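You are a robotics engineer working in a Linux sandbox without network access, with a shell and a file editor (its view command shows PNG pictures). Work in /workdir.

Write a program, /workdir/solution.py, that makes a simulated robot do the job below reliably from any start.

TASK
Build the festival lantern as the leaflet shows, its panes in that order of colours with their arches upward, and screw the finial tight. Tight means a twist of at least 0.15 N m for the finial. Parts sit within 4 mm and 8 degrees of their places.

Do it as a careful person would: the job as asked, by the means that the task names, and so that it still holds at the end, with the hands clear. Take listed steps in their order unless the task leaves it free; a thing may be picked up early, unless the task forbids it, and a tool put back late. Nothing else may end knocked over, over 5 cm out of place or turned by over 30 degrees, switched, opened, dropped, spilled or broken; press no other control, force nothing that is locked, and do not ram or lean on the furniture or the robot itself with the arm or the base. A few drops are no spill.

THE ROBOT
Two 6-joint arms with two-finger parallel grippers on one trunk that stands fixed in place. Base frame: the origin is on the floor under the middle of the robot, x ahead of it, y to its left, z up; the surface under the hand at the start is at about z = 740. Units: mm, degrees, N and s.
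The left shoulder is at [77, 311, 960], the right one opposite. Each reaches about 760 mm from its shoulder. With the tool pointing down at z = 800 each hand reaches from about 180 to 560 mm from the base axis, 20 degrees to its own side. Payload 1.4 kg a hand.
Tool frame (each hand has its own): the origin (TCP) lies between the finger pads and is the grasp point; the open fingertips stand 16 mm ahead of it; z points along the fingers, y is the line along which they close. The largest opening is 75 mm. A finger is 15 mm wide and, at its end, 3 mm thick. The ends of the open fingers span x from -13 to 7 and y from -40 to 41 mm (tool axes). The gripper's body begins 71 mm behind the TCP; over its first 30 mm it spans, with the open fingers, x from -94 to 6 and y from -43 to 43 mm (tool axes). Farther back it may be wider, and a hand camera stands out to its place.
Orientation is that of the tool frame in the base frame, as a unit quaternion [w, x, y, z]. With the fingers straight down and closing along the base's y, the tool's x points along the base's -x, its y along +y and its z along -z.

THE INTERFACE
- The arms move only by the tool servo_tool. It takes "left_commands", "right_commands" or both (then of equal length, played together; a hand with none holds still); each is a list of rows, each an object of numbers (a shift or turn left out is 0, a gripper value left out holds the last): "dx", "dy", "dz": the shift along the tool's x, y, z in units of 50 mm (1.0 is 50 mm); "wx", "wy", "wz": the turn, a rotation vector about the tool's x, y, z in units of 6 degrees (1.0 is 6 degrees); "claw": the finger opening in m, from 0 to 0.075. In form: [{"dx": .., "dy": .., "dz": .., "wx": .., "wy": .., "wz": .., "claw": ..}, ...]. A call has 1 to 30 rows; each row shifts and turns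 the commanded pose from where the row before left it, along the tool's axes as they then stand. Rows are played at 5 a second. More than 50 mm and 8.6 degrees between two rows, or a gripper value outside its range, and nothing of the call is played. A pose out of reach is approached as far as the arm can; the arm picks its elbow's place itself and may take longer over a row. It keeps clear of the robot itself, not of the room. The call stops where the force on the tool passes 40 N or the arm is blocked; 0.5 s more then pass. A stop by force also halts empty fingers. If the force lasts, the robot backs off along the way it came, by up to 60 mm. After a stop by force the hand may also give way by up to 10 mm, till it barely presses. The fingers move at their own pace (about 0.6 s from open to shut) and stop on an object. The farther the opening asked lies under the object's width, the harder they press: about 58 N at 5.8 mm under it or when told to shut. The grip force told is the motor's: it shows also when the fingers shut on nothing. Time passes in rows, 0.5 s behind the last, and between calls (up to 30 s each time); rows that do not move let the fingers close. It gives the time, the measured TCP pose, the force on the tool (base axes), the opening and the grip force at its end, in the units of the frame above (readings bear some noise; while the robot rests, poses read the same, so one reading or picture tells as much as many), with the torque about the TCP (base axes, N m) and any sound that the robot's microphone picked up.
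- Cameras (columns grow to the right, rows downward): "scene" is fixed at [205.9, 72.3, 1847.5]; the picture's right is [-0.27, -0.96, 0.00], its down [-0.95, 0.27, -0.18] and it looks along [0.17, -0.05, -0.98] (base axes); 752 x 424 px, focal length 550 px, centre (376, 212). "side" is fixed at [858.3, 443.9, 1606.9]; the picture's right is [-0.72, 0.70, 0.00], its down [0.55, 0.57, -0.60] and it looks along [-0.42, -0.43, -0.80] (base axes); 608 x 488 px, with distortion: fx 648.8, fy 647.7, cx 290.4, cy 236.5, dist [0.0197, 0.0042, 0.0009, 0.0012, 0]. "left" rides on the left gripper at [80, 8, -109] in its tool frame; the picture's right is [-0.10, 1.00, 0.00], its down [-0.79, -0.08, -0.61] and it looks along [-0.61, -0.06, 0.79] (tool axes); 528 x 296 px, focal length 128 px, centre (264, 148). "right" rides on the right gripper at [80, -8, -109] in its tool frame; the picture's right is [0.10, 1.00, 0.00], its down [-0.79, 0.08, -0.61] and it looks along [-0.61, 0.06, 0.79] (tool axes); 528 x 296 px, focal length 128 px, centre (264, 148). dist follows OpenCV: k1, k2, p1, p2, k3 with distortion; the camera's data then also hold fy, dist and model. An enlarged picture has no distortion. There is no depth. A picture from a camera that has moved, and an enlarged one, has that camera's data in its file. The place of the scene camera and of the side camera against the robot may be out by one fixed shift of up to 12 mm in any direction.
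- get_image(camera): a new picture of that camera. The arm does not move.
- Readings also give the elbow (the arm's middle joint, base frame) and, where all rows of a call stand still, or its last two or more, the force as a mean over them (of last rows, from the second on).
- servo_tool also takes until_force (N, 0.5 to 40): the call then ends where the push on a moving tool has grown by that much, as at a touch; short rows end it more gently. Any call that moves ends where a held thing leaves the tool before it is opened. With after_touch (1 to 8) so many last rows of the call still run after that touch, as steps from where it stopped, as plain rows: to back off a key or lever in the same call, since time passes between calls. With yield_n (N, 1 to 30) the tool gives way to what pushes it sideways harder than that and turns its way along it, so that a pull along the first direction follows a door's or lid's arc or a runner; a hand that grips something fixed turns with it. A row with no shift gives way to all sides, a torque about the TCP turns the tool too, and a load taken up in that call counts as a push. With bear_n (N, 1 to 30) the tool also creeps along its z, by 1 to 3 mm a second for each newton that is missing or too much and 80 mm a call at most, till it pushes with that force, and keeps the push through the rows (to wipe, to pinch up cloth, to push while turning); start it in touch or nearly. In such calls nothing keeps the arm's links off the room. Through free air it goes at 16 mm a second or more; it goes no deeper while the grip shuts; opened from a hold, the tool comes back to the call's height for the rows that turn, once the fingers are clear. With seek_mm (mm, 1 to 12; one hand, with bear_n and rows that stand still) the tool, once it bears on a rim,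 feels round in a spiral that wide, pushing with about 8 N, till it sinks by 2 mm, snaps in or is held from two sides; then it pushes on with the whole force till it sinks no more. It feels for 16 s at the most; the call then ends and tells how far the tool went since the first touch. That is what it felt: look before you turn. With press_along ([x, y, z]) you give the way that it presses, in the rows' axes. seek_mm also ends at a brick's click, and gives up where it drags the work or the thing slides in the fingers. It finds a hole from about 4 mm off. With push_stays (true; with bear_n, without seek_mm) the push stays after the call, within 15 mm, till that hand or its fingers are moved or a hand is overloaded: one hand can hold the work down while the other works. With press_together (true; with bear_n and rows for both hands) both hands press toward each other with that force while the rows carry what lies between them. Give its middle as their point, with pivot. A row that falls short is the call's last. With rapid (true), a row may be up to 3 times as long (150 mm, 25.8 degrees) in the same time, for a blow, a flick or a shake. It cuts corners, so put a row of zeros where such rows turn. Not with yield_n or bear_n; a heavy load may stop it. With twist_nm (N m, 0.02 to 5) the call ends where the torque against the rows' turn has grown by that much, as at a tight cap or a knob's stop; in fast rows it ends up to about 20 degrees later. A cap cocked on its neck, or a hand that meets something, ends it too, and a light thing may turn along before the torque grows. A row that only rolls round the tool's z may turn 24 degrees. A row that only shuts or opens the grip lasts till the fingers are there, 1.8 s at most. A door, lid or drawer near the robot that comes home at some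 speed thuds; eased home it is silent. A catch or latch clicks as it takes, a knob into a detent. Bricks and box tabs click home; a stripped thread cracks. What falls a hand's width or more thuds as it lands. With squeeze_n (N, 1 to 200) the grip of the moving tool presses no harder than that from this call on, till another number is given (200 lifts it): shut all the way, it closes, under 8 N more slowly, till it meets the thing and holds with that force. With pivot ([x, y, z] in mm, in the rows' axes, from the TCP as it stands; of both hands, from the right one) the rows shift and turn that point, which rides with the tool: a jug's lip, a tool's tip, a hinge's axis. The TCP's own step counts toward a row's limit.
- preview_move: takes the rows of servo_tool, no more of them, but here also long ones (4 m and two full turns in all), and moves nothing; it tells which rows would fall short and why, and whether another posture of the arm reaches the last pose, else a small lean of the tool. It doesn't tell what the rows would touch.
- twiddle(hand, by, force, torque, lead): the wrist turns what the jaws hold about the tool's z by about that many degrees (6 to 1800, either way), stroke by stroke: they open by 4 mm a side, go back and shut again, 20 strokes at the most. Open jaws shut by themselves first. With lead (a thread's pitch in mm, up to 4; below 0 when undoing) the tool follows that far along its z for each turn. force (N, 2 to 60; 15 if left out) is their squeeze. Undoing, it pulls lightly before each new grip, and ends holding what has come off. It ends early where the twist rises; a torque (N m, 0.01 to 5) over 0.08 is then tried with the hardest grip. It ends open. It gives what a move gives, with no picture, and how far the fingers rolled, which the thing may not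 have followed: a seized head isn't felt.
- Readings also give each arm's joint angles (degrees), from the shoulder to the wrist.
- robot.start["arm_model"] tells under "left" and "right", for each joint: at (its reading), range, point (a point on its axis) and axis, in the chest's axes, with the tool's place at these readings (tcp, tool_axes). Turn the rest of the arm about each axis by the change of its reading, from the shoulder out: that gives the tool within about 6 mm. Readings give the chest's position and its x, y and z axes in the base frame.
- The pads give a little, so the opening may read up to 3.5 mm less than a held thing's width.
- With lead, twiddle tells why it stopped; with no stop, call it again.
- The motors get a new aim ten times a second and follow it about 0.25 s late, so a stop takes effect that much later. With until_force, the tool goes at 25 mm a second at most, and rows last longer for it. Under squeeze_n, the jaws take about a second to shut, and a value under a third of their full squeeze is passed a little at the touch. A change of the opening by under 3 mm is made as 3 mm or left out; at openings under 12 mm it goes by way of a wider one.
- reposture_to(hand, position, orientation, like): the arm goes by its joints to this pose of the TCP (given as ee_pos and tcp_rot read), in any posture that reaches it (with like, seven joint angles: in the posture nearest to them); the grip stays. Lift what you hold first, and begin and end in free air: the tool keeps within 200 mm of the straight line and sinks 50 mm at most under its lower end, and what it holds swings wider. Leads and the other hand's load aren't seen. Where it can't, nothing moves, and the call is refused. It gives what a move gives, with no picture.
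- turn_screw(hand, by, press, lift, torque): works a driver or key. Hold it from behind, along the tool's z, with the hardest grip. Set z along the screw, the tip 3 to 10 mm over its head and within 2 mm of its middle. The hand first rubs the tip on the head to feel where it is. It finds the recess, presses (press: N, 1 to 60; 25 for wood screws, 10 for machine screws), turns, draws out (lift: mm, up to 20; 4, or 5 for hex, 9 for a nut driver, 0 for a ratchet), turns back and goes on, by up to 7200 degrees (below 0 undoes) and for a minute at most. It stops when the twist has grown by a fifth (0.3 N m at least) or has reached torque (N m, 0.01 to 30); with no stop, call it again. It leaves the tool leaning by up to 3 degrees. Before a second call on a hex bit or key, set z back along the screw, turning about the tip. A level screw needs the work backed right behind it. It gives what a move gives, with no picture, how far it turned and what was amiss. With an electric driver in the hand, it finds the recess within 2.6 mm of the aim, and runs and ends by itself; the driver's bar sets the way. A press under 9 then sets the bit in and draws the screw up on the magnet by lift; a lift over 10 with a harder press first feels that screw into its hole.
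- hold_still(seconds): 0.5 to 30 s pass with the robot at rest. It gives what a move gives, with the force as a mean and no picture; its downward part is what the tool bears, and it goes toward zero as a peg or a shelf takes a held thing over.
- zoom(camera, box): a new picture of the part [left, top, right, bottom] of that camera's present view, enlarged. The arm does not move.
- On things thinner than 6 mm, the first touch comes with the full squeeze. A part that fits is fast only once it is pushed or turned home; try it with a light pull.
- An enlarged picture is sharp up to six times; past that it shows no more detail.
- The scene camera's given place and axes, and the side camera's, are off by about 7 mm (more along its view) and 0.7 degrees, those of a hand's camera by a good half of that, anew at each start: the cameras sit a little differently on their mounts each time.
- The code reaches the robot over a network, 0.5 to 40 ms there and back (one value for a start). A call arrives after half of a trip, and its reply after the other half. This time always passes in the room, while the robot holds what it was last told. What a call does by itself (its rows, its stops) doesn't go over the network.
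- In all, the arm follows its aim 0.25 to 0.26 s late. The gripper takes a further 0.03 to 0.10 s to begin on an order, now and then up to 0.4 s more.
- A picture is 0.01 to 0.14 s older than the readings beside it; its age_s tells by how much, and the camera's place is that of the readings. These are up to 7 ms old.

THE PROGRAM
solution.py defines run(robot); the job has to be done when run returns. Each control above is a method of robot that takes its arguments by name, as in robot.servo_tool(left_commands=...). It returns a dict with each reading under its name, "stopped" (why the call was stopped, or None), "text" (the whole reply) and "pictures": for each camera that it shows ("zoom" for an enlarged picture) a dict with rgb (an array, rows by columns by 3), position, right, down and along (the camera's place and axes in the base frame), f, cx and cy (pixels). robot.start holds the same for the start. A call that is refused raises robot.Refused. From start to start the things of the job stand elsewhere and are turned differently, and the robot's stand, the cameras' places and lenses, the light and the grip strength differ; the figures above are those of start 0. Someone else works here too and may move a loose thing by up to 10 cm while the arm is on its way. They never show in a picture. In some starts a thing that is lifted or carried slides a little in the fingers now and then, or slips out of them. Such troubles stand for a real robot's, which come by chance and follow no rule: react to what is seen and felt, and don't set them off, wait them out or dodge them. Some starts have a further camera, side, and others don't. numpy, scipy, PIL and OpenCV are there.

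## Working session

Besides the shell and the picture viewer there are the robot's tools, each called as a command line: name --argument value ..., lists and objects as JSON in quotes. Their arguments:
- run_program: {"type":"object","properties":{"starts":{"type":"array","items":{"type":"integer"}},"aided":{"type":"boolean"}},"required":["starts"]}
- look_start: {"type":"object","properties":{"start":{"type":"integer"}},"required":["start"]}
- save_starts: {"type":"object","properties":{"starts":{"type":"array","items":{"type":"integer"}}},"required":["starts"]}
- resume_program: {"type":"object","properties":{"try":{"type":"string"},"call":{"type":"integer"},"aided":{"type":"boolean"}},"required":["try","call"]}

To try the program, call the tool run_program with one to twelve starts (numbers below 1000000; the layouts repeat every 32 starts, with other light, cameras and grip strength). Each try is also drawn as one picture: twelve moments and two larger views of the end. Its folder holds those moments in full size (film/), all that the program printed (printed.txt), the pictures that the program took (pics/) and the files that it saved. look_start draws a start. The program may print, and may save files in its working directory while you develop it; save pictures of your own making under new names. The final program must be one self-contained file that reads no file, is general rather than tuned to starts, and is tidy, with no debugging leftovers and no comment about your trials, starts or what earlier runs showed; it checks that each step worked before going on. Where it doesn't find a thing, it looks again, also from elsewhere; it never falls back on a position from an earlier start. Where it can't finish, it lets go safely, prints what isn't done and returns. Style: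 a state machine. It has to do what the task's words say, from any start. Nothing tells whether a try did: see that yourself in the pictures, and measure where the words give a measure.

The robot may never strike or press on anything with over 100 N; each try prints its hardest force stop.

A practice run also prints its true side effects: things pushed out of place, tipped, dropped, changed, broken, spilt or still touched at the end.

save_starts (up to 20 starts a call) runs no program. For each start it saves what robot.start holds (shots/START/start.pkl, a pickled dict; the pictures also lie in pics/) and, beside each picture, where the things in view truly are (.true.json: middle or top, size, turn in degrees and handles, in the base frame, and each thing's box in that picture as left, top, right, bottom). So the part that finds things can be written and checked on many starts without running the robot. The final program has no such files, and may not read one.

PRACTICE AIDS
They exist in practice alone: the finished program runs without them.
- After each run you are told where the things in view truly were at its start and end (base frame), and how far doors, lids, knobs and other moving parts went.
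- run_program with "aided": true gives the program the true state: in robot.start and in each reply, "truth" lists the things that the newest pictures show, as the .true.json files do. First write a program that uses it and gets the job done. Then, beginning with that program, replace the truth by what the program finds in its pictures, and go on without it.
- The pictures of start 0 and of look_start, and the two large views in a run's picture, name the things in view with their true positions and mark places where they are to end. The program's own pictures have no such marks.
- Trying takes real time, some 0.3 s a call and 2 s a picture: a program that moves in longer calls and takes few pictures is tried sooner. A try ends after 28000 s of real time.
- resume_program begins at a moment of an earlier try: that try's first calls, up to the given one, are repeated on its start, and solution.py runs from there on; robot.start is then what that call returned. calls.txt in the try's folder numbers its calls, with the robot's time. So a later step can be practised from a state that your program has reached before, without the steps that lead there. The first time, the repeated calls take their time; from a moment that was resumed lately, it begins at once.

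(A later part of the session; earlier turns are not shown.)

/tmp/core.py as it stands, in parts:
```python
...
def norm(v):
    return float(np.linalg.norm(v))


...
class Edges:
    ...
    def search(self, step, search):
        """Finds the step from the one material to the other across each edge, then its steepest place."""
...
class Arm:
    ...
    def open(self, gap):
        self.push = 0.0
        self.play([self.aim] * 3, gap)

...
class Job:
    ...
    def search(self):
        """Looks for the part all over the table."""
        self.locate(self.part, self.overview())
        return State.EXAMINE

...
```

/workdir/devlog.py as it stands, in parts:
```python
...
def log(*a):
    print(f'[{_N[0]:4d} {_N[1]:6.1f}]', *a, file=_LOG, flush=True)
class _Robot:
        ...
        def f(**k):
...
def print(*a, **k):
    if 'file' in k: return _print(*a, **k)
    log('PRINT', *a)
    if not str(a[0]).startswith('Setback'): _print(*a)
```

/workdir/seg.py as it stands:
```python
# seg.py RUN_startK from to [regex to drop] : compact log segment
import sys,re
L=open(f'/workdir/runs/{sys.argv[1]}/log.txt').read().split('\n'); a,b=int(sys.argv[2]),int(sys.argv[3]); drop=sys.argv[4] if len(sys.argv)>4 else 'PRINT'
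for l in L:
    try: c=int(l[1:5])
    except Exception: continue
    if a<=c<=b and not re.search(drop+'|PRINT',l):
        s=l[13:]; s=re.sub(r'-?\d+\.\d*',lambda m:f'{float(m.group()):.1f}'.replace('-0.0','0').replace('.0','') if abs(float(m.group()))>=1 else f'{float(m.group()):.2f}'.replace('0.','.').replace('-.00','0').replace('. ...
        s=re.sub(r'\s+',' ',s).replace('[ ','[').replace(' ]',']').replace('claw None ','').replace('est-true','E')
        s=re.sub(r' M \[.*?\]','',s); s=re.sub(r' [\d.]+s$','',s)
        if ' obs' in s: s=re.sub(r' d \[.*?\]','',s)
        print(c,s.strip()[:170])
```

```bash
cd /workdir; cat devlog.py
```

```text
# ---- development logging
import time as _time, pickle as _pickle, traceback as _tb, os as _os
import builtins as _bi; _print = _bi.print
np.set_printoptions(precision=2, suppress=True, linewidth=220)
_T0 = _time.time(); _LOG = open('log.txt', 'w'); _N = [0, 0.0, 0]; _TRUTH = [None]; _JOB = [None]; _OBS = []; _GF = [{}]; _BUDGET = [2000]
def log(*a):
    print(f'[{_N[0]:4d} {_N[1]:6.1f}]', *a, file=_LOG, flush=True)
class _Robot:
    def __init__(s, r): s.r = r; s.start = r.start; s.Refused = r.Refused
    def __getattr__(s, n):
        def f(**k):
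            r = getattr(s.r, n)(**k); _N[0] += 1; _N[1] = r.get('time_s', _N[1])
            if r.get('truth'): _TRUTH[0] = r['truth']
            _GF[0] = {x: r.get(x + '_gripper_force') for x in ('left', 'right')}
            if r.get('stopped'): log('   STOPPED', r['stopped'])
            t = r.get('text', '')
            for l in t.split('\n'):
                if any(w in l.lower() for w in ('sound', 'click', 'thud', 'crack', 'heard', 'micro')): log('   TEXT', l[:200])
            if n == 'servo_tool' and set(k) - {'left_commands', 'right_commands', 'squeeze_n'} or n in ('twiddle',): log('   REPLY', [l[:200] for l in t.split('\n') if not l.startswith(('left_', 'right_', 'chest', 'time_s'))])
            return r
        return f
def _overlay(view, scene, match):
    im = view.rgb[:, :, ::-1].copy()
    for e in match.edges:
        if e.view is view:
            for p, w, m in zip(view.project(carry(e.body.world, e.local)), e.weight, e.misses()):
                q = np.round(p).astype(int)
                if 0 <= q[0] < im.shape[1] and 0 <= q[1] < im.shape[0]: im[q[1], q[0]] = (0, 255, 0) if w > .3 and abs(m) < 1.5 else (0, 0, 255)
    return im
def _pdesc(p):
    T = p.world; s = f'{p.name} {T[:3, 3]} ax{np.degrees(T[:2, 2])}'
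    if p.parent: s += f' inhand {to_step(p.T @ _JOB[0].take.grip.T)}' if False else ''
    t = _TRUTH[0]
    if t and _JOB[0].O is not None:
        t = t['things'] if isinstance(t, dict) else t
        c = carry(T, (p.skin.min(0) + p.skin.max(0)) / 2); k = 'pane' if p.name in PANE_COLOURS else p.name
        t = [x for x in t if k in x['name'].split()[-1]]
        if t:
            x = min(t, key=lambda x: norm(x['centre'] - _JOB[0].O - c)); s += f' | est-true {c - (x["centre"] - _JOB[0].O)} tilt {x["tilt"]}'
    return s
_observe = Job.observe
def _obs(self, arm, focus, radius, parts=None, *a, **k):
    T0 = arm.tool.T.copy(); P0 = {p: p.T.copy() for p in parts or {}}; t = _time.process_time()
    views, m = _observe(self, arm, focus, radius, parts, *a, **k); _N[2] += 1
    log(f' obs{_N[2]} {arm.side[0]} tcp {arm.tool.T[:3, 3]} d {to_step(inverse(T0) @ arm.tool.T)} sup {m.support()[0]:.0f}/{m.support()[1]:.2f} {_time.process_time() - t:.1f}s')
    for p in P0: log(f'      {_pdesc(p)} moved {to_step(inverse(P0[p]) @ p.T)} sup {m.support(p)[0]:.0f}/{m.support(p)[1]:.2f}')
    cv2.imwrite(f'o{_N[2]:03d}.jpg', np.hstack([_overlay(v, None, m) for v in views]), [1, 90, cv2.IMWRITE_JPEG_SAMPLING_FACTOR, cv2.IMWRITE_JPEG_SAMPLING_FACTOR_444])
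    _OBS.append(dict(n=_N[2], call=_N[0], side=arm.side, tool=arm.tool.T, read=arm.read, gap=arm.gap, mount=arm.eye.body.T, bal=views[0].balance, free=[self.room.parts.index(p) for p in P0 if p in self.room.parts],
                     parts=[(p.name, p.world, p.steady, p.parent is not None) for p in self.room.parts], cams=[(v.f, v.centre) for v in views], camT=[v.camera.world for v in views], bals=[v.balance for v in views], base=self.room.base.T, leaf=self.room.leaflet.T, truth=_TRUTH[0]))
    return views, m
Job.observe = _obs
_play = Arm.play
def _pl(self, readings, claw=None, **o):
    r = _play(self, readings, claw, **o); e = self.foot[:3, :3] @ (self.read[:3, 3] - readings[-1][:3, 3])
    log(f'   play {self.side[0]} n{len(readings)} claw {claw} {o or ""} tcp {self.tool.T[:3, 3]} err {e} {apart(self.read, readings[-1])[1]:.2f} F {self.force} M {self.torque} gap {self.gap} g{_GF[0].get(self.side)}')
    return r
Arm.play = _pl
def _sdesc(s):
    if s is None: return 'None'
    T = s.tool; q = s.arm.joints_for(T); return f'{s.arm.side[0]} at {s.seat[:3, 3].round()} tilt{angle_between(T[:3, 2], -UP):.0f} w{s.grip.width} c{s.cost:.1f} q{q.round()}'
_wr = Job.watch_roof
def _wroof(self):
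    r = _wr(self); t = _TRUTH[0]; a = self.arm; s = ''
    if t:
        t = t['things'] if isinstance(t, dict) else t; d = {x['name'].split()[-1]: x for x in t}
        s = ' '.join(f"{k[0]} {(np.array(d[k]['centre']) - self.O)[:2]} y{d[k]['yaw']:.0f}" for k in ('dome', 'ring') if k in d)
    fz, mz = a.force[2], a.twist_about(self.part.world[:3, 3])
    log(f'ROOF a{self.angle:.0f} h{self.part.T[2, 3]:.1f} sway {self.sway()[:2].round(1)} tw {self.twist():.1f} push {a.push:.0f} Fz {fz:.1f} Mz {mz:.2f} raw {a.torque[2]:.2f} trim {self.trim[:2].round(1)} hand{to_step(inverse(spun(self.angle, self.part.world[:3, 3]) @ self.hold) @ a.tool.T).round(0)}', s)
    return r
Job.watch_roof = _wroof
def _outline(view, part, scene):
    im = view.rgb[:, :, ::-1].copy(); loc, d = view.outline(part, 4); P = carry(part.world, loc); px = view.project(P); i = np.flatnonzero(view.inside(px))
    if len(i):
        al = unit(view.project(P[i] + .01 * d[i] @ part.world[:3, :3].T) - px[i]); n = al[:, ::-1] * [1, -1]
        dep = view.cast([part], np.r_[px[i] - .004 * n, px[i] + .004 * n])[0]
        for p in px[i][np.abs(dep.reshape(2, -1).min(0) - np.linalg.norm(P[i] - view.camera.world[:3, 3], axis=1)) < 1.2]: im[int(p[1] + .5), int(p[0] + .5)] = (0, 255, 0)
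    return im
def _finder(name):
    f = globals()[name]
    def g(views, part, others, *a, **k):
        t = _time.process_time(); T0 = part.world; r = f(views, part, others, *a, **k)
        log('  FIND', name, r, _pdesc(part), f'z{part.world[2, 2]:.2f} perched {part.perched} moved {norm(carry(part.world - T0, part.middle)):.1f}', f'{_time.process_time() - t:.0f}s')
        _OBS.append(dict(n=-1, find=name, call=_N[0], side='', ok=r, T0=T0, T=part.world, name=part.name, camT=[v.camera.world for v in views], cams=[(v.f, v.centre) for v in views], bals=[v.balance for v in views], truth=_TRUTH[0],
                         base=_JOB[0].room.base.T, leaf=_JOB[0].room.leaflet.T, parts=[(p.name, p.world) for p in _JOB[0].room.parts if p is not part]))
        vs = sorted(views, key=lambda v: np.abs(v.project(part.centre) / v.size - .5).max())[:2]
        if vs and len({v.rgb.shape for v in vs}) == 1: cv2.imwrite(f'f{_N[0]:04d}_{name[5:]}_{part.name}.jpg', np.hstack([_outline(v, part, others) for v in vs]), [1, 90, cv2.IMWRITE_JPEG_SAMPLING_FACTOR, cv2.IMWRITE_JPEG_SAMPLING_FACTOR_444])
        return r
    globals()[name] = g
for _n in ('find_part', 'find_near', 'find_in_hand'): _finder(_n)
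_ts = Job.take_stock
def _tsl(self, view):
    n = len(self.doubtful); _ts(self, view)
    if len(self.doubtful) > n: log('  DOUBTFUL', [_pdesc(p) for p in self.doubtful[n:]])
Job.take_stock = _tsl
import io as _io, zlib as _zlib, base64 as _b64
View.__getstate__ = lambda s: {k: v for k, v in s.__dict__.items() if k not in ('rgb', 'smooth')}
def _vcopy(s):
    v = object.__new__(View); v.__dict__.update(s.__dict__); return v
View.__copy__ = _vcopy
Part.__getstate__ = lambda s: {k: v for k, v in s.__dict__.items() if k not in ('skin', 'solids')}
def _pset(s, d): Part.__init__(s, d['name']); s.__dict__.update(d)
Part.__setstate__ = _pset
class _P(_pickle.Pickler):
    def persistent_id(s, o):
        if isinstance(o, _Robot): return 'ROBOT'
        if isinstance(o, type) and globals().get(o.__name__) is o: return o.__name__
def _save(job, f, name):
    b = _io.BytesIO(); _P(b).dump((job, name, _N[:])); open(f, 'wb').write(_zlib.compress(b.getvalue()))
def _load(data, robot):
    u = type('U', (_pickle.Unpickler,), dict(persistent_load=lambda s, p: robot if p == 'ROBOT' else globals()[p]))(_io.BytesIO(_zlib.decompress(data)))
    return u.load()
def _wrap(name):
    f = getattr(Job, name)
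    def g(self, *a):
        log('STATE', name, self.step.name if self.step else '', f'sb{self.setbacks}', f'rt{_time.time() - _T0:.0f}')
        if name in ('choose', 'thread', 'reach', 'tighten', 'recover', 'fit', 'fetch', 'examine', 'nudge', 'search') and self.steps: _save(self, f'ck{_N[0]:04d}_{name}.pkl', name)
        try: r = f(self, *a)
        except Setback as e: log('SETBACK', name, e); raise
        except Exception as e: log('SETBACK CRASH', _tb.format_exc()); raise Setback('crash')
        if _N[0] > _BUDGET[0] and name not in ('give_up', 'finish'): log('BUDGET'); return State.END
        if name == 'survey': log(self.arms[0].board[:3, 3], [(p.name, p.T[:3, 3].round().tolist()) for p in self.room.parts[6:]])
        if name == 'plan' and r in (State.FETCH, State.CARRY): log('   take', _sdesc(self.take), '| put', _sdesc(self.put))
        return r
    setattr(Job, name, g)
for _n in [s.name.lower() for s in State]:
    if hasattr(Job, _n): _wrap(_n)
def run(robot):
    if '_CK' in globals() and robot.start.get('time_s', 0) > 1:
        job, name, n = _load(_b64.b64decode(_CK), _Robot(robot)); _JOB[0] = job; _N[:] = n; first = State[name.upper()]
        for a in job.arms:
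            st = a.stopped; a.note(robot.start) if a.side + '_ee_pos' in robot.start else None
            if apart(a.aim, a.read)[0] > 12: a.aim = a.read; job.witness = None; log('DIVERGED', a.side)
    else:
        job = _JOB[0] = Job(_Robot(robot)); job.O = None; t = robot.start.get('truth'); first = State.SURVEY
        if t:
            t = t['things'] if isinstance(t, dict) else t
            p = np.array([x['centre'] for x in t if 'pillar' in x['name']]); job.O = np.array([p[:, 0].min() + 100, p[:, 1].max() - 200, 749])
    try: experiment(job) if 'experiment' in globals() else job.run(first)
    except Exception: log(_tb.format_exc()); print(_tb.format_exc()[-300:])
    log('END cpu', _time.process_time()); _pickle.dump(_OBS, open('obs.pkl', 'wb'))
def print(*a, **k):
    if 'file' in k: return _print(*a, **k)
    log('PRINT', *a)
    if not str(a[0]).startswith('Setback'): _print(*a)
```

```bash
cd /workdir; grep -n "play l\|STOPPED\|SETBACK\|TEXT" runs/045_start107/log.txt | awk -F'[][]' '{c=$2+0; if (c<800) print}' | python3 -c "
import sys,re
last=0
for l in sys.stdin:
    m=re.search(r'err \[(.*?)\] ([\d.]+)',l)
    if m:
        e=[float(x) for x in m.group(1).split()]; n=sum(x*x for x in e)**.5
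        if abs(n-last)>2.5: print(re.sub(r'\s+',' ',l)[:170])
        last=n
    else: print(l[:170].rstrip())
" | tail -40
```

```text
204:[ 216 249.4] play l n6 claw None tcp [ 53.98 -30.36 92.79] err [ 7.03 -4.67 11.63] 2.61 F [-0.9 0. 3.7] M [-0.01 0. 0.02] gap 13.9 g29.3 
210:[ 223 252.5] play l n3 claw 30.4 tcp [ 47.85 -27.06 84.82] err [ 1.76 -1.58 3.64] 0.88 F [-0.8 0.4 0.5] M [-0.03 0.01 -0.01] gap 30.7 g0.1 
211:[ 224 254.1] play l n5 claw None tcp [ 37.02 -21.41 116.07] err [ 0.42 -1.12 0.53] 0.30 F [ 1.2 -0.6 -0.9] M [ 0.01 -0.03 -0.01] gap 30.7 g0.1 
253:[ 267 306.7] play l n6 claw None tcp [ -2.13 -62.2 92.73] err [ 6.04 -4.72 9.89] 2.35 F [-1.4 0.1 7. ] M [ 0. 0.07 -0.02] gap 13.9 g27.2 
260:[ 275 311.9] play l n5 claw None tcp [ -9.78 -56.54 123.55] err [ 0.5 -0.55 -0.59] 0.14 F [-0.1 -0.1 0.1] M [0.01 0.01 0.01] gap 31.0 g0.0 
295:[ 308 348.3] play l n6 claw None tcp [53.62 35.67 94.12] err [ 7.34 -4.77 12.05] 2.68 F [-1.3 1.1 5.4] M [0.02 0.07 0.01] gap 13.9 g29.3 
378:[ 401 419.1] play l n7 claw None tcp [-59.28 -30.98 84.69] err [ 4.14 -4.39 5.27] 4.40 F [1.5 1.5 7.8] M [0.06 0.04 0.01] gap 13.9 g29.0 
382:[ 406  419.1] SETBACK fit the pillar has slid in the fingers
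388:[ 407 423.8] play l n11 claw None tcp [-68.5 -24.43 104.69] err [ -8.49 4.72 -12.41] 0.70 F [ 0.3 -0.2 -0.1] M [0.03 0. 0.04] gap 13.9 g29.0 
413:[ 439 441.6] play l n3 claw None tcp [-64.57 -25.63 91.55] err [ -6.45 4.45 -10.13] 0.48 F [0.5 0.6 0.2] M [-0.02 0.05 0.02] gap 13.9 g29.0 
416:[ 443 445.1] play l n6 claw None tcp [-65.84 -25.44 83.33] err [-0.68 -1.27 6.1 ] 4.27 F [-0.1 1.1 6. ] M [ 0.03 0.04 -0.01] gap 13.9 g28.4 
441:[ 475 472.5] play l n3 claw 30.4 tcp [-73.41 -19.02 67.46] err [ -7.88 4.98 -12.76] 0.30 F [-0.5 -0.5 -0.1] M [-0.02 -0.02 0. ] gap 29.9 g0.0 
464:[ 495 492.8] play l n3 claw None tcp [ 39.41 147.33 67.95] err [ -7.66 5.4 -12.26] 0.31 F [-0.8 0.8 0.4] M [0. 0.01 0.01] gap 29.9 g0.1 
477:[ 508 502.2] play l n4 claw None tcp [ 34.84 146.11 76.33] err [ -5.67 2.43 -12.06] 0.90 F [ 1.5 0.1 -1.6] M [-0.02 -0.07 -0.03] gap 13.9 g26.9 
478:[ 509 504.1] play l n7 claw None tcp [ 31.83 148.65 90.4 ] err [ -8.57 4.3 -15.26] 0.43 F [-0.4 -0.2 -0.1] M [-0.02 0.03 0.04] gap 13.9 g26.9 
517:[ 561 538.4] play l n7 claw None tcp [-4.29 67.59 80.84] err [ 4.26 -3.42 3.58] 4.30 F [-0.8 0.4 5.6] M [-0.05 0.03 -0.04] gap 14.2 g28.3 
521:[ 566  538.4] SETBACK fit the pillar has slid in the fingers
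527:[ 567 543.5] play l n13 claw None tcp [-12.4 69.7 102.04] err [ -7.64 4.71 -13.94] 0.67 F [-0.2 -0.8 0.4] M [ 0. 0. -0.03] gap 14.2 g28.1 
552:[ 599 567.6] play l n3 claw None tcp [-10.87 69.55 88.47] err [-7.39 4.78 -9.23] 0.53 F [1.1 1. 2.1] M [-0.02 -0.06 -0.02] gap 14.2 g28.1 
555:[ 603 571.2] play l n6 claw None tcp [-11.45 69.9 79.98] err [-0.5 1.18 6.05] 4.41 F [0.5 0.5 4.2] M [-0.01 -0.01 0.04] gap 14.2 g28.1 
561:[ 610 577.8] play l n9 claw None tcp [-9.61 67.77 79.15] err [-0.48 0.23 1.79] 3.79 F [-0.7 0.3 3.2] M [-0.01 0. 0. ] gap 14.2 g27.7 
580:[ 635 600.7] play l n3 claw 30.4 tcp [-18.23 73.05 63.76] err [ -7.6 5.1 -11.3] 0.43 F [-0.1 -0.4 -0.1] M [-0.02 0.01 0. ] gap 30.2 g0.0 
626:[ 677 644.2] play l n4 claw None tcp [-74.41 40.74 87.78] err [-11.37 4.65 -14.56] 1.07 F [-1.9 0.9 0.5] M [0. 0.05 0.01] gap 14.2 g30.3 
629:[ 681 646.9] play l n5 claw None tcp [-75.33 43.2 87.46] err [-13.22 5.08 -17.49] 1.62 F [-0.6 -0.3 -0.5] M [ 0. 0.02 -0.02] gap 14.2 g29.7 
632:[ 685 649.4] play l n4 claw None tcp [-75. 46.16 86.81] err [ -9.89 5.71 -14.65] 1.03 F [-0.2 -1. -0.8] M [ 0.01 0.03 -0.02] gap 14.2 g30.1 
647:[ 705 662.6] play l n5 claw None tcp [-71.7 41.92 83.91] err [ -8.12 5.59 -11.66] 0.37 F [-2.1 2.6 5.4] M [ 0.04 0.11 -0.01] gap 14.2 g29.7 
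651:[ 711 666.2] play l n7 claw None tcp [-57.68 35. 81.62] err [ 6.97 -2.49 1.63] 4.14 F [-1.7 0.3 7.5] M [ 0.04 0.06 -0.03] gap 14.2 g29.6 
655:[ 716  666.2] SETBACK fit the pillar has slid in the fingers
661:[ 717 671.1] play l n12 claw None tcp [-71.48 40.31 101.27] err [ -9.71 4.15 -14.28] 0.67 F [ 0.4 -0.5 0.2] M [0. 0.01 0. ] gap 14.2 g30.1 
665:[ 721 673.5] play l n4 claw None tcp [-66.65 39.95 90.78] err [ -7.6 4.22 -10.68] 0.30 F [-1.9 0.1 1.4] M [ 0.02 0.04 -0.02] gap 14.2 g29.8 
668:[ 725 675.7] play l n3 claw None tcp [-68.32 39.59 91.54] err [ -9.16 4.03 -13.65] 0.35 F [ 0.8 0.6 -0.7] M [-0.01 -0.04 -0.02] gap 14.2 g29.9 
686:[ 749 691.9] play l n3 claw None tcp [-67.25 38.76 88.73] err [-7.34 3.58 -9.1 ] 0.60 F [0.3 0.4 0.6] M [-0.01 -0.05 0.01] gap 14.2 g29.8 
689:[ 753 695.8] play l n6 claw None tcp [-66.98 38.59 80.02] err [ 0.86 -1.84 4.93] 3.97 F [-0.6 0.3 5.2] M [ 0.01 0.07 -0.01] gap 14.2 g30.1 
714:[ 785 724.6] play l n3 claw 30.4 tcp [-74.05 43.66 65.59] err [ -6.48 3.51 -10.06] 0.69 F [0.1 0. 0.6] M [-0.02 -0.05 -0.03] gap 30.2 g0.0 
715:[ 786 726.2] play l n5 claw None tcp [-90.76 53.95 89.61] err [ -6.92 4.26 -13.46] 0.34 F [ 0.4 -0.2 -1.9] M [-0.03 -0.02 -0.03] gap 30.2 g0.1 
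731:[ 799 742.6] play l n5 claw None tcp [-97.27 278.85 92.78] err [2.15 7.35 0.33] 2.32 F [1.3 1.4 7. ] M [-0.1 0.15 -0.01] gap 18.3 g0.0 
```

```bash
cd /workdir; for s in 96 97 98 99 100 101 102 103 104 105 106 107; do python3 - <<EOF
import re,numpy as np
E={'l':[],'r':[]}
for l in open('runs/045_start$s/log.txt'):
    m=re.search(r'^\[ *(\d+).*play (\w) .*err \[(.*?)\] ([\d.]+)',l)
    if m: E[m.group(2)].append((int(m.group(1)),np.linalg.norm([float(x) for x in m.group(3).split()])))
out='$s '
for k in 'lr':
    a=np.array(E[k]); out+=k+': '+' '.join('%.0f'%np.median(a[(a[:,0]>=c)&(a[:,0]<c+150),1]) if ((a[:,0]>=c)&(a[:,0]<c+150)).any() else '-' for c in range(0,1800,150))+'   '
print(out)
EOF
done
```

```text
96 l: 2 2 2 - 2 - 3 3 - - - -   r: 1 2 14 11 15 5 3 2 - - - -   
97 l: 1 2 2 2 2 2 2 - 3 - 3 -   r: 1 2 2 - - - 2 2 2 2 14 -   
98 l: 1 3 2 2 2 2 2 3 - - - -   r: 1 2 2 1 2 2 2 2 - - - -   
99 l: 1 2 2 2 2 2 - - - - - -   r: 1 1 - 1 2 2 - - - - - -   
100 l: 1 2 1 2 2 2 2 2 4 4 - -   r: 2 2 3 3 3 - - 3 2 3 - -   
101 l: 2 2 2 2 3 3 3 2 3 - - -   r: 2 13 - 13 - - - - 15 - - -   
102 l: 1 1 2 2 2 2 2 2 1 3 4 7   r: 1 2 - 2 - - 2 2 4 - - -   
103 l: 1 1 2 2 2 2 2 - 3 - - 2   r: 2 2 2 2 2 2 2 2 2 2 2 68   
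104 l: 1 1 2 2 2 2 1 2 - - - -   r: 1 2 1 2 2 2 1 1 - - - -   
105 l: 1 2 2 2 1 2 - 2 - 1 - -   r: 1 2 1 1 1 1 2 3 3 9 - -   
106 l: 1 2 2 2 2 2 2 - - - - -   r: 1 2 1 2 - 2 3 2 3 - - -   
107 l: 1 1 16 17 15 10 15 15 - - - -   r: 1 2 - - - 2 2 2 2 - - -   
```

```bash
cd /workdir; python3 seg.py 045_start107 393 409 | cut -c1-200; echo; grep -n "" runs/045_start107/calls.txt | sed -n 398,410p | cut -c1-260
```

```text
394 obs102 l tcp [-73.2 -19.1 87.7] sup 1555/.86
394 pillar [-67 -24.4 16.5] ax[.80 -.70] | E [-.25 -.09 -.51] tilt 1 moved [-1 .04 -.05 .03 .69 0] sup 94/.64
395 play l n5 tcp [-69.3 -22.5 86.7] err [-8.5 6 -11.3] .41 F [-1.4 2.1 2.7] gap 13.9 g28.7
398 obs103 l tcp [-69.3 -22.7 87.4] sup 1558/.87
398 pillar [-67.5 -24.2 16.6] ax[4.3 -3.8] | E [.47 .29 -.63] tilt 6 moved [-5.3 -.01 .29 0 4.3 -.01] sup 112/.71
400 FIND find_in_hand True pillar [-67.4 -24.1 16.7] ax[4.2 -3.8] | E [.49 .38 -.58] tilt 6 z1 perched False moved .10
401 play l n7 tcp [-59.3 -31 84.7] err [4.1 -4.4 5.3] 4.4 F [1.5 1.5 7.8] gap 13.9 g29
404 obs104 l tcp [-59.1 -31.7 85.1] sup 1415/.82
404 pillar [-56.4 -33.1 14.2] ax[3.8 -3.9] | E [4 -2.6 -2] tilt 18 moved [-1.6 -.01 -.35 -.01 1.4 0] sup 24/.23
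406 FIND find_in_hand True pillar [-68.9 -22.9 18.7] ax[13.2 -11.6] | E [.32 .39 .15] tilt 18 z.95 perched False moved 5.3
406 SETBACK fit the pillar has slid in the fingers
406 STATE recover pillar sb1 rt1180
406 STATE plan pillar sb1 rt1180
406 take l at [-25 200 0] tilt40 w14.4 c1 q[13 23 122 -3 98 10] | put l at [-57 -33 16] tilt67 w14.4 c.90 q[38 33 130 -49 88 0]
406 STATE carry pillar sb1 rt1180
407 play l n11 tcp [-68.5 -24.4 104.7] err [-8.5 4.7 -12.4] .70 F [.30 -.20 -.10] gap 13.9 g29

398:398 415.6 s zoom
399:399 416.5 s zoom
400:400 416.6 s zoom
401:401 419.1 s servo_tool
402:402 419.1 s get_image
403:403 419.2 s zoom
404:404 419.2 s zoom
405:405 420.2 s zoom
406:406 420.3 s zoom
407:407 423.8 s servo_tool
408:408 423.8 s get_image
409:409 423.9 s zoom
410:410 423.9 s zoom
```

```bash
cd /workdir; for x in "96 r" "101 r" "97 r" "103 r"; do set -- $x; python3 - <<EOF
import re,numpy as np
L=open('runs/045_start$1/log.txt').read().split('\n'); prev=[]
idx=[(i,np.linalg.norm([float(x) for x in m.group(1).split()])) for i,l in enumerate(L) for m in [re.search(r'play $2 .*err \[(.*?)\]',l)] if m]
for k in range(len(idx)-5):
    if min(e for _,e in idx[k:k+6])>8 or (k+6>=len(idx) and idx[k][1]>8):
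        for i in range(idx[k-3][0],idx[k+1][0]+1):
            if 'obs' not in L[i] and 'moved' not in L[i]: print(re.sub(r'\s+',' ',L[i])[:190])
        break
print()
EOF
done
```

```text
[ 252 308.1] play r n19 claw None tcp [ -2.73 -68.83 126.71] err [-0.08 -0.79 -0.06] 0.27 F [-0.4 0.6 -0.4] M [-0.03 0.03 -0.01] gap 14.1 g28.4
[ 253 313.0] play l n21 claw 75 tcp [-131.7 161.22 200.98] err [-2.66 0.98 0.46] 0.33 F [ 0.7 -0.7 -0.8] M [0. 0.02 0.01] gap 74.9 g0.0
[ 260 313.0] STATE fit pillar sb0 rt748
[ 261 317.2] play r n6 claw None tcp [ -2.12 -68.46 109.03] err [-0.07 -0.77 -0.61] 0.52 F [-0.7 -0.5 0.9] M [-0.04 0.02 0.01] gap 14.1 g27.9
[ 265 319.4] play r n3 claw None tcp [ -1.99 -68.12 101.57] err [-0.23 -1.17 -1.47] 0.31 F [0.4 1.8 0.3] M [0.04 0.02 0. ] gap 14.1 g27.9
[ 269 321.9] play r n5 claw None tcp [ -1.74 -67.66 94.51] err [8.13 3.75 9.53] 2.72 F [-2.1 -0.9 5.9] M [0. 0.13 0.03] gap 14.1 g28.0
[ 272 321.9] STATE release pillar sb0 rt781
[ 276 325.5] play r n3 claw 30.4 tcp [ -2.66 -67.58 94.18] err [ 8.81 4.65 10.54] 3.02 F [-0.3 0.9 -0.6] M [ 0.05 -0.03 0.03] gap 30.1 g0.0

[ 154 208.6] play r n16 claw None tcp [ 53.93 -34.17 126.06] err [-1.1 2.09 -0.61] 0.42 F [-0.6 0.5 -0.2] M [ 0.01 -0.02 0.05] gap 14.1 g28.0
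[ 155 213.6] play l n21 claw 75 tcp [-131.04 136.73 193.9 ] err [ 2.08 -0.37 -0.69] 0.22 F [ 1.2 -0.5 0.4] M [-0.02 -0.01 0.02] gap 75.0 g0.1
[ 162 213.6] STATE fit pillar sb0 rt460
[ 163 217.5] play r n6 claw None tcp [ 54.6 -35.41 107.35] err [-0.58 0.32 -1.88] 0.43 F [ 0.2 0.8 -0.7] M [-0.02 0.03 0. ] gap 14.1 g28.2
[ 167 219.6] play r n3 claw None tcp [ 54.07 -33.78 102.33] err [-1.24 1.04 -0.58] 0.23 F [-1.1 -0.6 -0.4] M [-0.03 0.01 0.01] gap 14.1 g28.4
[ 171 222.3] play r n6 claw None tcp [ 54.82 -35.94 93.73] err [ 6.77 3.34 10.42] 2.88 F [-1.6 -1.1 4.2] M [ 0. 0.07 -0.04] gap 14.1 g27.9
[ 174 222.3] STATE release pillar sb0 rt492
[ 178 225.8] play r n4 claw None tcp [ 54.01 -34.64 94.16] err [ 6.07 5.03 10.39] 2.95 F [-0.3 0.8 3.7] M [-0.04 0.05 -0.02] gap 14.1 g27.6

[1523 1549.6] play r n3 claw 42 tcp [ -7.69 3.3 213.91] err [ 0.7 -0.83 1.61] 0.51 F [ 0.7 -0.4 -0.2] M [-0.01 -0.05 -0.03] gap 42.6 g0.1
[1523 1549.6] STATE regrip finial sb0 rt4946
[1524 1554.8] play r n23 claw None tcp [ 3.18 -8.46 212.52] err [0.11 0.14 1.38] 0.25 F [-2. -0.4 -0.4] M [ 0.01 -0.04 -0.02] gap 42.6 g0.0
[1527 1554.8] ROOF a66 h81.4 sway [-0.1 -0.4] tw -0.4 push 0 Fz -0.4 Mz -0.04 raw -0.02 trim [0. 0.] hand[-0. -1. -0. 0. 0. -0.] d [0. 0.] y-48 r [1. 0.] y29
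[1528 1558.2] play r n6 claw 0 {'squeeze_n': 45} tcp [ 2.54 -8.3 212.58] err [-0.69 0.44 1.27] 0.25 F [ 0.4 -0.4 0.6] M [ 0. -0.01 0. ] gap 24.6 g44.4
[1528 1558.2] STATE tighten finial sb0 rt4962
[1529 1559.9] play r n6 claw None tcp [ 2.44 -7.74 212.66] err [-1.79 9.48 14.13] 3.96 F [1.8 0.9 9.6] M [0.03 0.08 0. ] gap 24.6 g44.6
[1532 1559.9] ROOF a66 h81.5 sway [-0.2 0.4] tw -0.3 push 7 Fz 9.6 Mz 0.02 raw 0.00 trim [0. 0.] hand[ 0. -0. -0. -0. -0. -0.] d [1. 0.] y-48 r [1. 0.] y29
[1533 1562.6] play r n6 claw None tcp [ 3.28 -7.31 213.01] err [-1.06 19.88 26.06] 8.07 F [-1.5 -0.9 14.5] M [ 0.13 -0.01 0.03] gap 24.6 g43.9

[1638 1796.8] play r n2 claw None tcp [ 1.45 -9.14 207.47] err [-0.15 0.79 -1.78] 0.48 F [-1.8 -0.1 -0.5] M [-0.05 -0.01 0. ] gap 41.6 g0.2
[1641 1796.8] ROOF a66 h81.5 sway [-0.5 -0.4] tw -1.0 push 0 Fz -0.5 Mz -0.02 raw 0.00 trim [0. 0.] hand[ 4. -0. 3. -0. 0. 0.] d [2. 0.] y125 r [2. 1.] y149
[1642 1798.7] play r n2 claw None tcp [ 1.02 -8.88 211.34] err [-0.59 0.87 -2.68] 0.63 F [-0.1 -0.5 0.2] M [ 0.01 -0.02 0.01] gap 41.6 g0.1
[1645 1798.7] ROOF a66 h81.5 sway [-0.5 -0.4] tw -1.0 push 0 Fz 0.2 Mz 0.01 raw 0.01 trim [0. 0.] hand[ 1. 0. 1. 0. -0. 0.] d [2. 0.] y125 r [2. 1.] y149
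[1646 1801.7] play r n6 claw 0 {'squeeze_n': 45} tcp [ 1.39 -8.94 211.94] err [-0.51 1.27 -1.48] 0.49 F [ 2.1 -0.2 2.3] M [0. 0.07 0. ] gap 24.8 g42.2
[1646 1801.7] STATE tighten finial sb0.5 rt5353
[1647 1803.5] play r n6 claw None tcp [ 1.8 -7.72 211.02] err [ 2.15 10.47 14.25] 4.33 F [-1.3 -0.7 11.4] M [ 0.05 -0.03 -0.07] gap 24.8 g42.5
[1650 1803.5] ROOF a66 h81.3 sway [-0.1 0. ] tw -0.7 push 7 Fz 11.4 Mz -0.08 raw -0.07 trim [0. 0.] hand[ 0. -0. -0. -0. -1. -0.] d [2. 1.] y126 r [2. 1.] y149
[1651 1806.0] play r n6 claw None tcp [ 2.35 -7.28 212.58] err [ 5.65 19.99 25.71] 8.32 F [ 0.5 -2.6 20.1] M [ 0.13 -0.02 0. ] gap 24.8 g42.7
```

```bash
cd /workdir; python3 seg.py 045_start107 303 392 'obs|moved' | cut -c1-200
```

```text
304 play l n3 tcp [54 35.9 102.8] err [-.32 -.24 1.2] .21 F [-.60 .40 .50] gap 13.9 g29.7
308 play l n6 tcp [53.6 35.7 94.1] err [7.3 -4.8 12.1] 2.7 F [-1.3 1.1 5.4] gap 13.9 g29.3
311 STATE release pillar sb0 rt879
315 play l n4 tcp [53.4 35.9 94.8] err [7.3 -4.5 11.9] 3.2 F [-1.1 0 4.6] gap 13.9 g29.5
319 play l n3 claw 30.4 tcp [53.5 35.7 95.2] err [7.7 -5 13.5] 3.5 F [1.8 -.60 .20] gap 29.9 g.10
320 play l n5 tcp [35.5 48.3 112.8] err [-6.4 5.1 -12.6] .31 F [.70 .30 -.80] gap 29.9 g0
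320 STATE check pillar sb0 rt922
326 STATE choose pillar sb0 rt929
326 STATE plan pillar sb0 rt929
326 take l at [-25 200 0] tilt40 w14.4 c1 q[13 23 122 -3 98 10] | put l at [-57 -33 16] tilt40 w14.4 c1.3 q[38 33 101 7 88 -1]
326 STATE fetch pillar sb0 rt938
327 play l n15 claw 30.4 tcp [-44.8 206 141.3] err [-6.5 6.5 -11.6] .64 F [1.2 .90 .80] gap 29.9 g0
330 play l n8 tcp [-46.9 201.1 99] err [-8.1 5 -11.3] .45 F [.50 .50 1] gap 29.9 g.10
333 play l n5 tcp [-35 202.6 69.6] err [-8.2 6.3 -12] .57 F [-.10 .20 .40] gap 29.9 g0
336 play l n3 tcp [-35.1 200.9 70.8] err [-8.6 5.5 -14.6] .57 F [.30 .80 -.50] gap 29.9 g0
339 play l n3 tcp [-34.7 201 73] err [-8.6 5.6 -13.6] .55 F [.10 .20 .50] gap 29.9 g0
342 play l n3 tcp [-34.8 200.8 72] err [-8.2 4.7 -12.3] .33 F [-.40 .10 .20] gap 29.9 g.10
345 play l n3 tcp [-35 202 71.3] err [-8.6 5.4 -13.4] .34 F [-.50 -.50 .60] gap 29.9 g0
348 play l n3 tcp [-34.4 201.9 73.2] err [-8.4 5.8 -12.9] .25 F [1.2 .10 -1.4] gap 29.9 g0
351 play l n6 claw 0 {'squeeze_n': 30} tcp [-34.6 200.9 73.1] err [-8.5 4.9 -12.5] .17 F [-.90 .30 .70] gap 13.9 g28.3
352 play l n4 tcp [-39 201.8 82.9] err [-7.3 5 -12.5] .18 F [-.10 .40 -.20] gap 13.9 g28.6
353 play l n6 tcp [-40.2 202.2 99.3] err [-8.1 5 -13.3] .40 F [-.50 -.10 -.60] gap 13.9 g28.5
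356 STATE carry pillar sb0 rt1001
357 play l n14 tcp [-77.7 -24.1 114.7] err [-9.2 4.9 -12.9] .34 F [-.80 -.10 -.60] gap 13.9 g29
362 STATE fit pillar sb0 rt1015
363 play l n6 tcp [-74.2 -21.4 92.4] err [-11.2 6 -13.2] .99 F [-2.2 1 .20] gap 13.9 g29
367 play l n6 tcp [-72.6 -20.4 90.9] err [-9.9 5.3 -13.2] .62 F [-.50 .30 .10] gap 13.9 g29.1
371 play l n4 tcp [-73.5 -18 89.3] err [-8.3 5.6 -12.2] .41 F [-.40 -.40 .70] gap 13.9 g28.6
375 play l n5 tcp [-72.8 -20.1 88.5] err [-7.5 4.2 -10.2] .42 F [-.40 .60 .40] gap 13.9 g28.8
381 play l n6 tcp [-72.4 -19 88.4] err [-6.6 4.4 -11] .13 F [0 -.20 1] gap 13.9 g28.9
387 play l n5 tcp [-72.6 -19.2 87.4] err [-6.9 4.9 -12.4] .24 F [.10 -1.1 .60] gap 13.9 g28.7
391 play l n5 tcp [-73.1 -19.4 87.7] err [-8.4 5.9 -14] .43 F [.40 -.10 .10] gap 13.9 g29
```

```bash
cd /workdir; for s in 96 97 98 99 100 101 102 103 104 105 106 107; do python3 - <<EOF
import re,numpy as np
L=[l for l in open('runs/045_start$s/log.txt')]
P=[]
st=''
for l in L:
    if 'STATE' in l: st=l.split('STATE')[1].split()[:2]
    m=re.search(r'^\[ *(\d+) +([\d.]+).*play (\w) n\d+ claw (\S+) .*err \[(.*?)\] ([\d.]+) F \[(.*?)\]',l)
    if m: P.append((int(m.group(1)),m.group(3),m.group(4),np.linalg.norm([float(x) for x in m.group(5).split()]),float(m.group(6)),float(m.group(7).split()[2]),st))
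o=[]
for i,p in enumerate(P[:-1]):
    if p[6]==['release','pillar'] and p[2]!='None' and P[i-1][3]>5: o.append('%d%s %.0f(F%.0f)>%.0f(F%.0f)>%.0f'%(p[0],p[1],P[i-1][3],P[i-1][5],p[3],p[5],P[i+1][3]))
print($s,' | '.join(o))
EOF
done; grep -c . runs/045_start107/printed.txt; ls runs/045_start107 | grep -v "^o[0-9]\|^f[0-9]\|^ck"
```

```text
96 226r 11(F10)>13(F1)>2 | 276r 13(F6)>15(F-1)>15 | 330l 11(F8)>12(F-0)>2 | 383l 11(F7)>11(F0)>1 | 914r 10(F5)>3(F1)>3 | 966l 18(F6)>4(F-1)>2 | 1023l 15(F7)>3(F-1)>2 | 1072l 12(F6)>5(F2)>2
97 191r 13(F5)>13(F-1)>1 | 243l 9(F6)>1(F-1)>1 | 284l 11(F5)>5(F0)>2 | 325l 9(F7)>5(F1)>1 | 366l 12(F6)>3(F1)>1 | 411l 8(F5)>3(F0)>1
98 227r 10(F6)>4(F-0)>1 | 300r 9(F5)>4(F0)>2 | 357r 10(F5)>4(F0)>4 | 412r 9(F7)>3(F0)>2 | 459l 14(F5)>3(F0)>3 | 533l 11(F4)>3(F1)>0
99 213l 15(F6)>7(F1)>1 | 274l 15(F4)>1(F0)>2 | 333l 14(F4)>3(F0)>2 | 385l 12(F6)>6(F1)>1 | 437l 15(F7)>4(F0)>1 | 489l 14(F6)>4(F0)>1 | 677r 19(F5)>6(F1)>3 | 809r 5(F16)>8(F1)>2
100 245l 18(F4)>6(F2)>1 | 304r 14(F4)>14(F-1)>1 | 371l 13(F10)>4(F0)>3 | 461l 11(F4)>3(F-1)>3 | 521l 11(F5)>2(F0)>2 | 569l 11(F6)>4(F-0)>1
101 182r 13(F4)>14(F-0)>16 | 237l 11(F6)>1(F0)>4 | 284l 12(F4)>3(F1)>3 | 329l 12(F6)>5(F0)>2 | 398l 11(F3)>5(F1)>2 | 458l 11(F3)>5(F-0)>4
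102 214l 12(F7)>5(F1)>2 | 280l 11(F2)>4(F0)>0 | 338l 13(F5)>3(F-0)>1 | 390l 10(F6)>4(F1)>1 | 450l 10(F6)>3(F-0)>1 | 495l 10(F5)>4(F0)>2
103 191r 13(F4)>5(F0)>2 | 246r 13(F5)>4(F1)>2 | 298r 13(F4)>2(F1)>3 | 354l 14(F6)>4(F0)>2 | 411l 15(F6)>4(F0)>2 | 468l 14(F4)>6(F0)>2 | 1004r 5(F4)>7(F5)>3 | 1068r 12(F4)>4(F0)>2
104 256r 11(F6)>5(F1)>1 | 307r 10(F4)>3(F-1)>2 | 354l 15(F6)>5(F-0)>1 | 412l 11(F5)>3(F0)>1 | 456l 12(F8)>2(F-0)>1 | 501l 11(F4)>3(F0)>1
105 204r 11(F7)>12(F0)>2 | 256r 10(F6)>10(F-0)>1 | 322l 11(F6)>10(F0)>2 | 385l 8(F8)>8(F-0)>2 | 429l 6(F10)>8(F-0)>3 | 481l 8(F6)>7(F0)>2
106 191r 11(F9)>5(F0)>2 | 245r 12(F7)>1(F0)>1 | 297l 13(F7)>3(F0)>1 | 351l 11(F6)>2(F1)>2 | 399l 11(F8)>6(F0)>1 | 443l 12(F7)>4(F-0)>1
107 223l 14(F4)>4(F0)>1 | 274l 13(F7)>14(F-1)>1 | 319l 15(F5)>16(F0)>15
1
calls.txt
film
film.png
log.txt
obs.pkl
pics
printed.txt
solution.py
```

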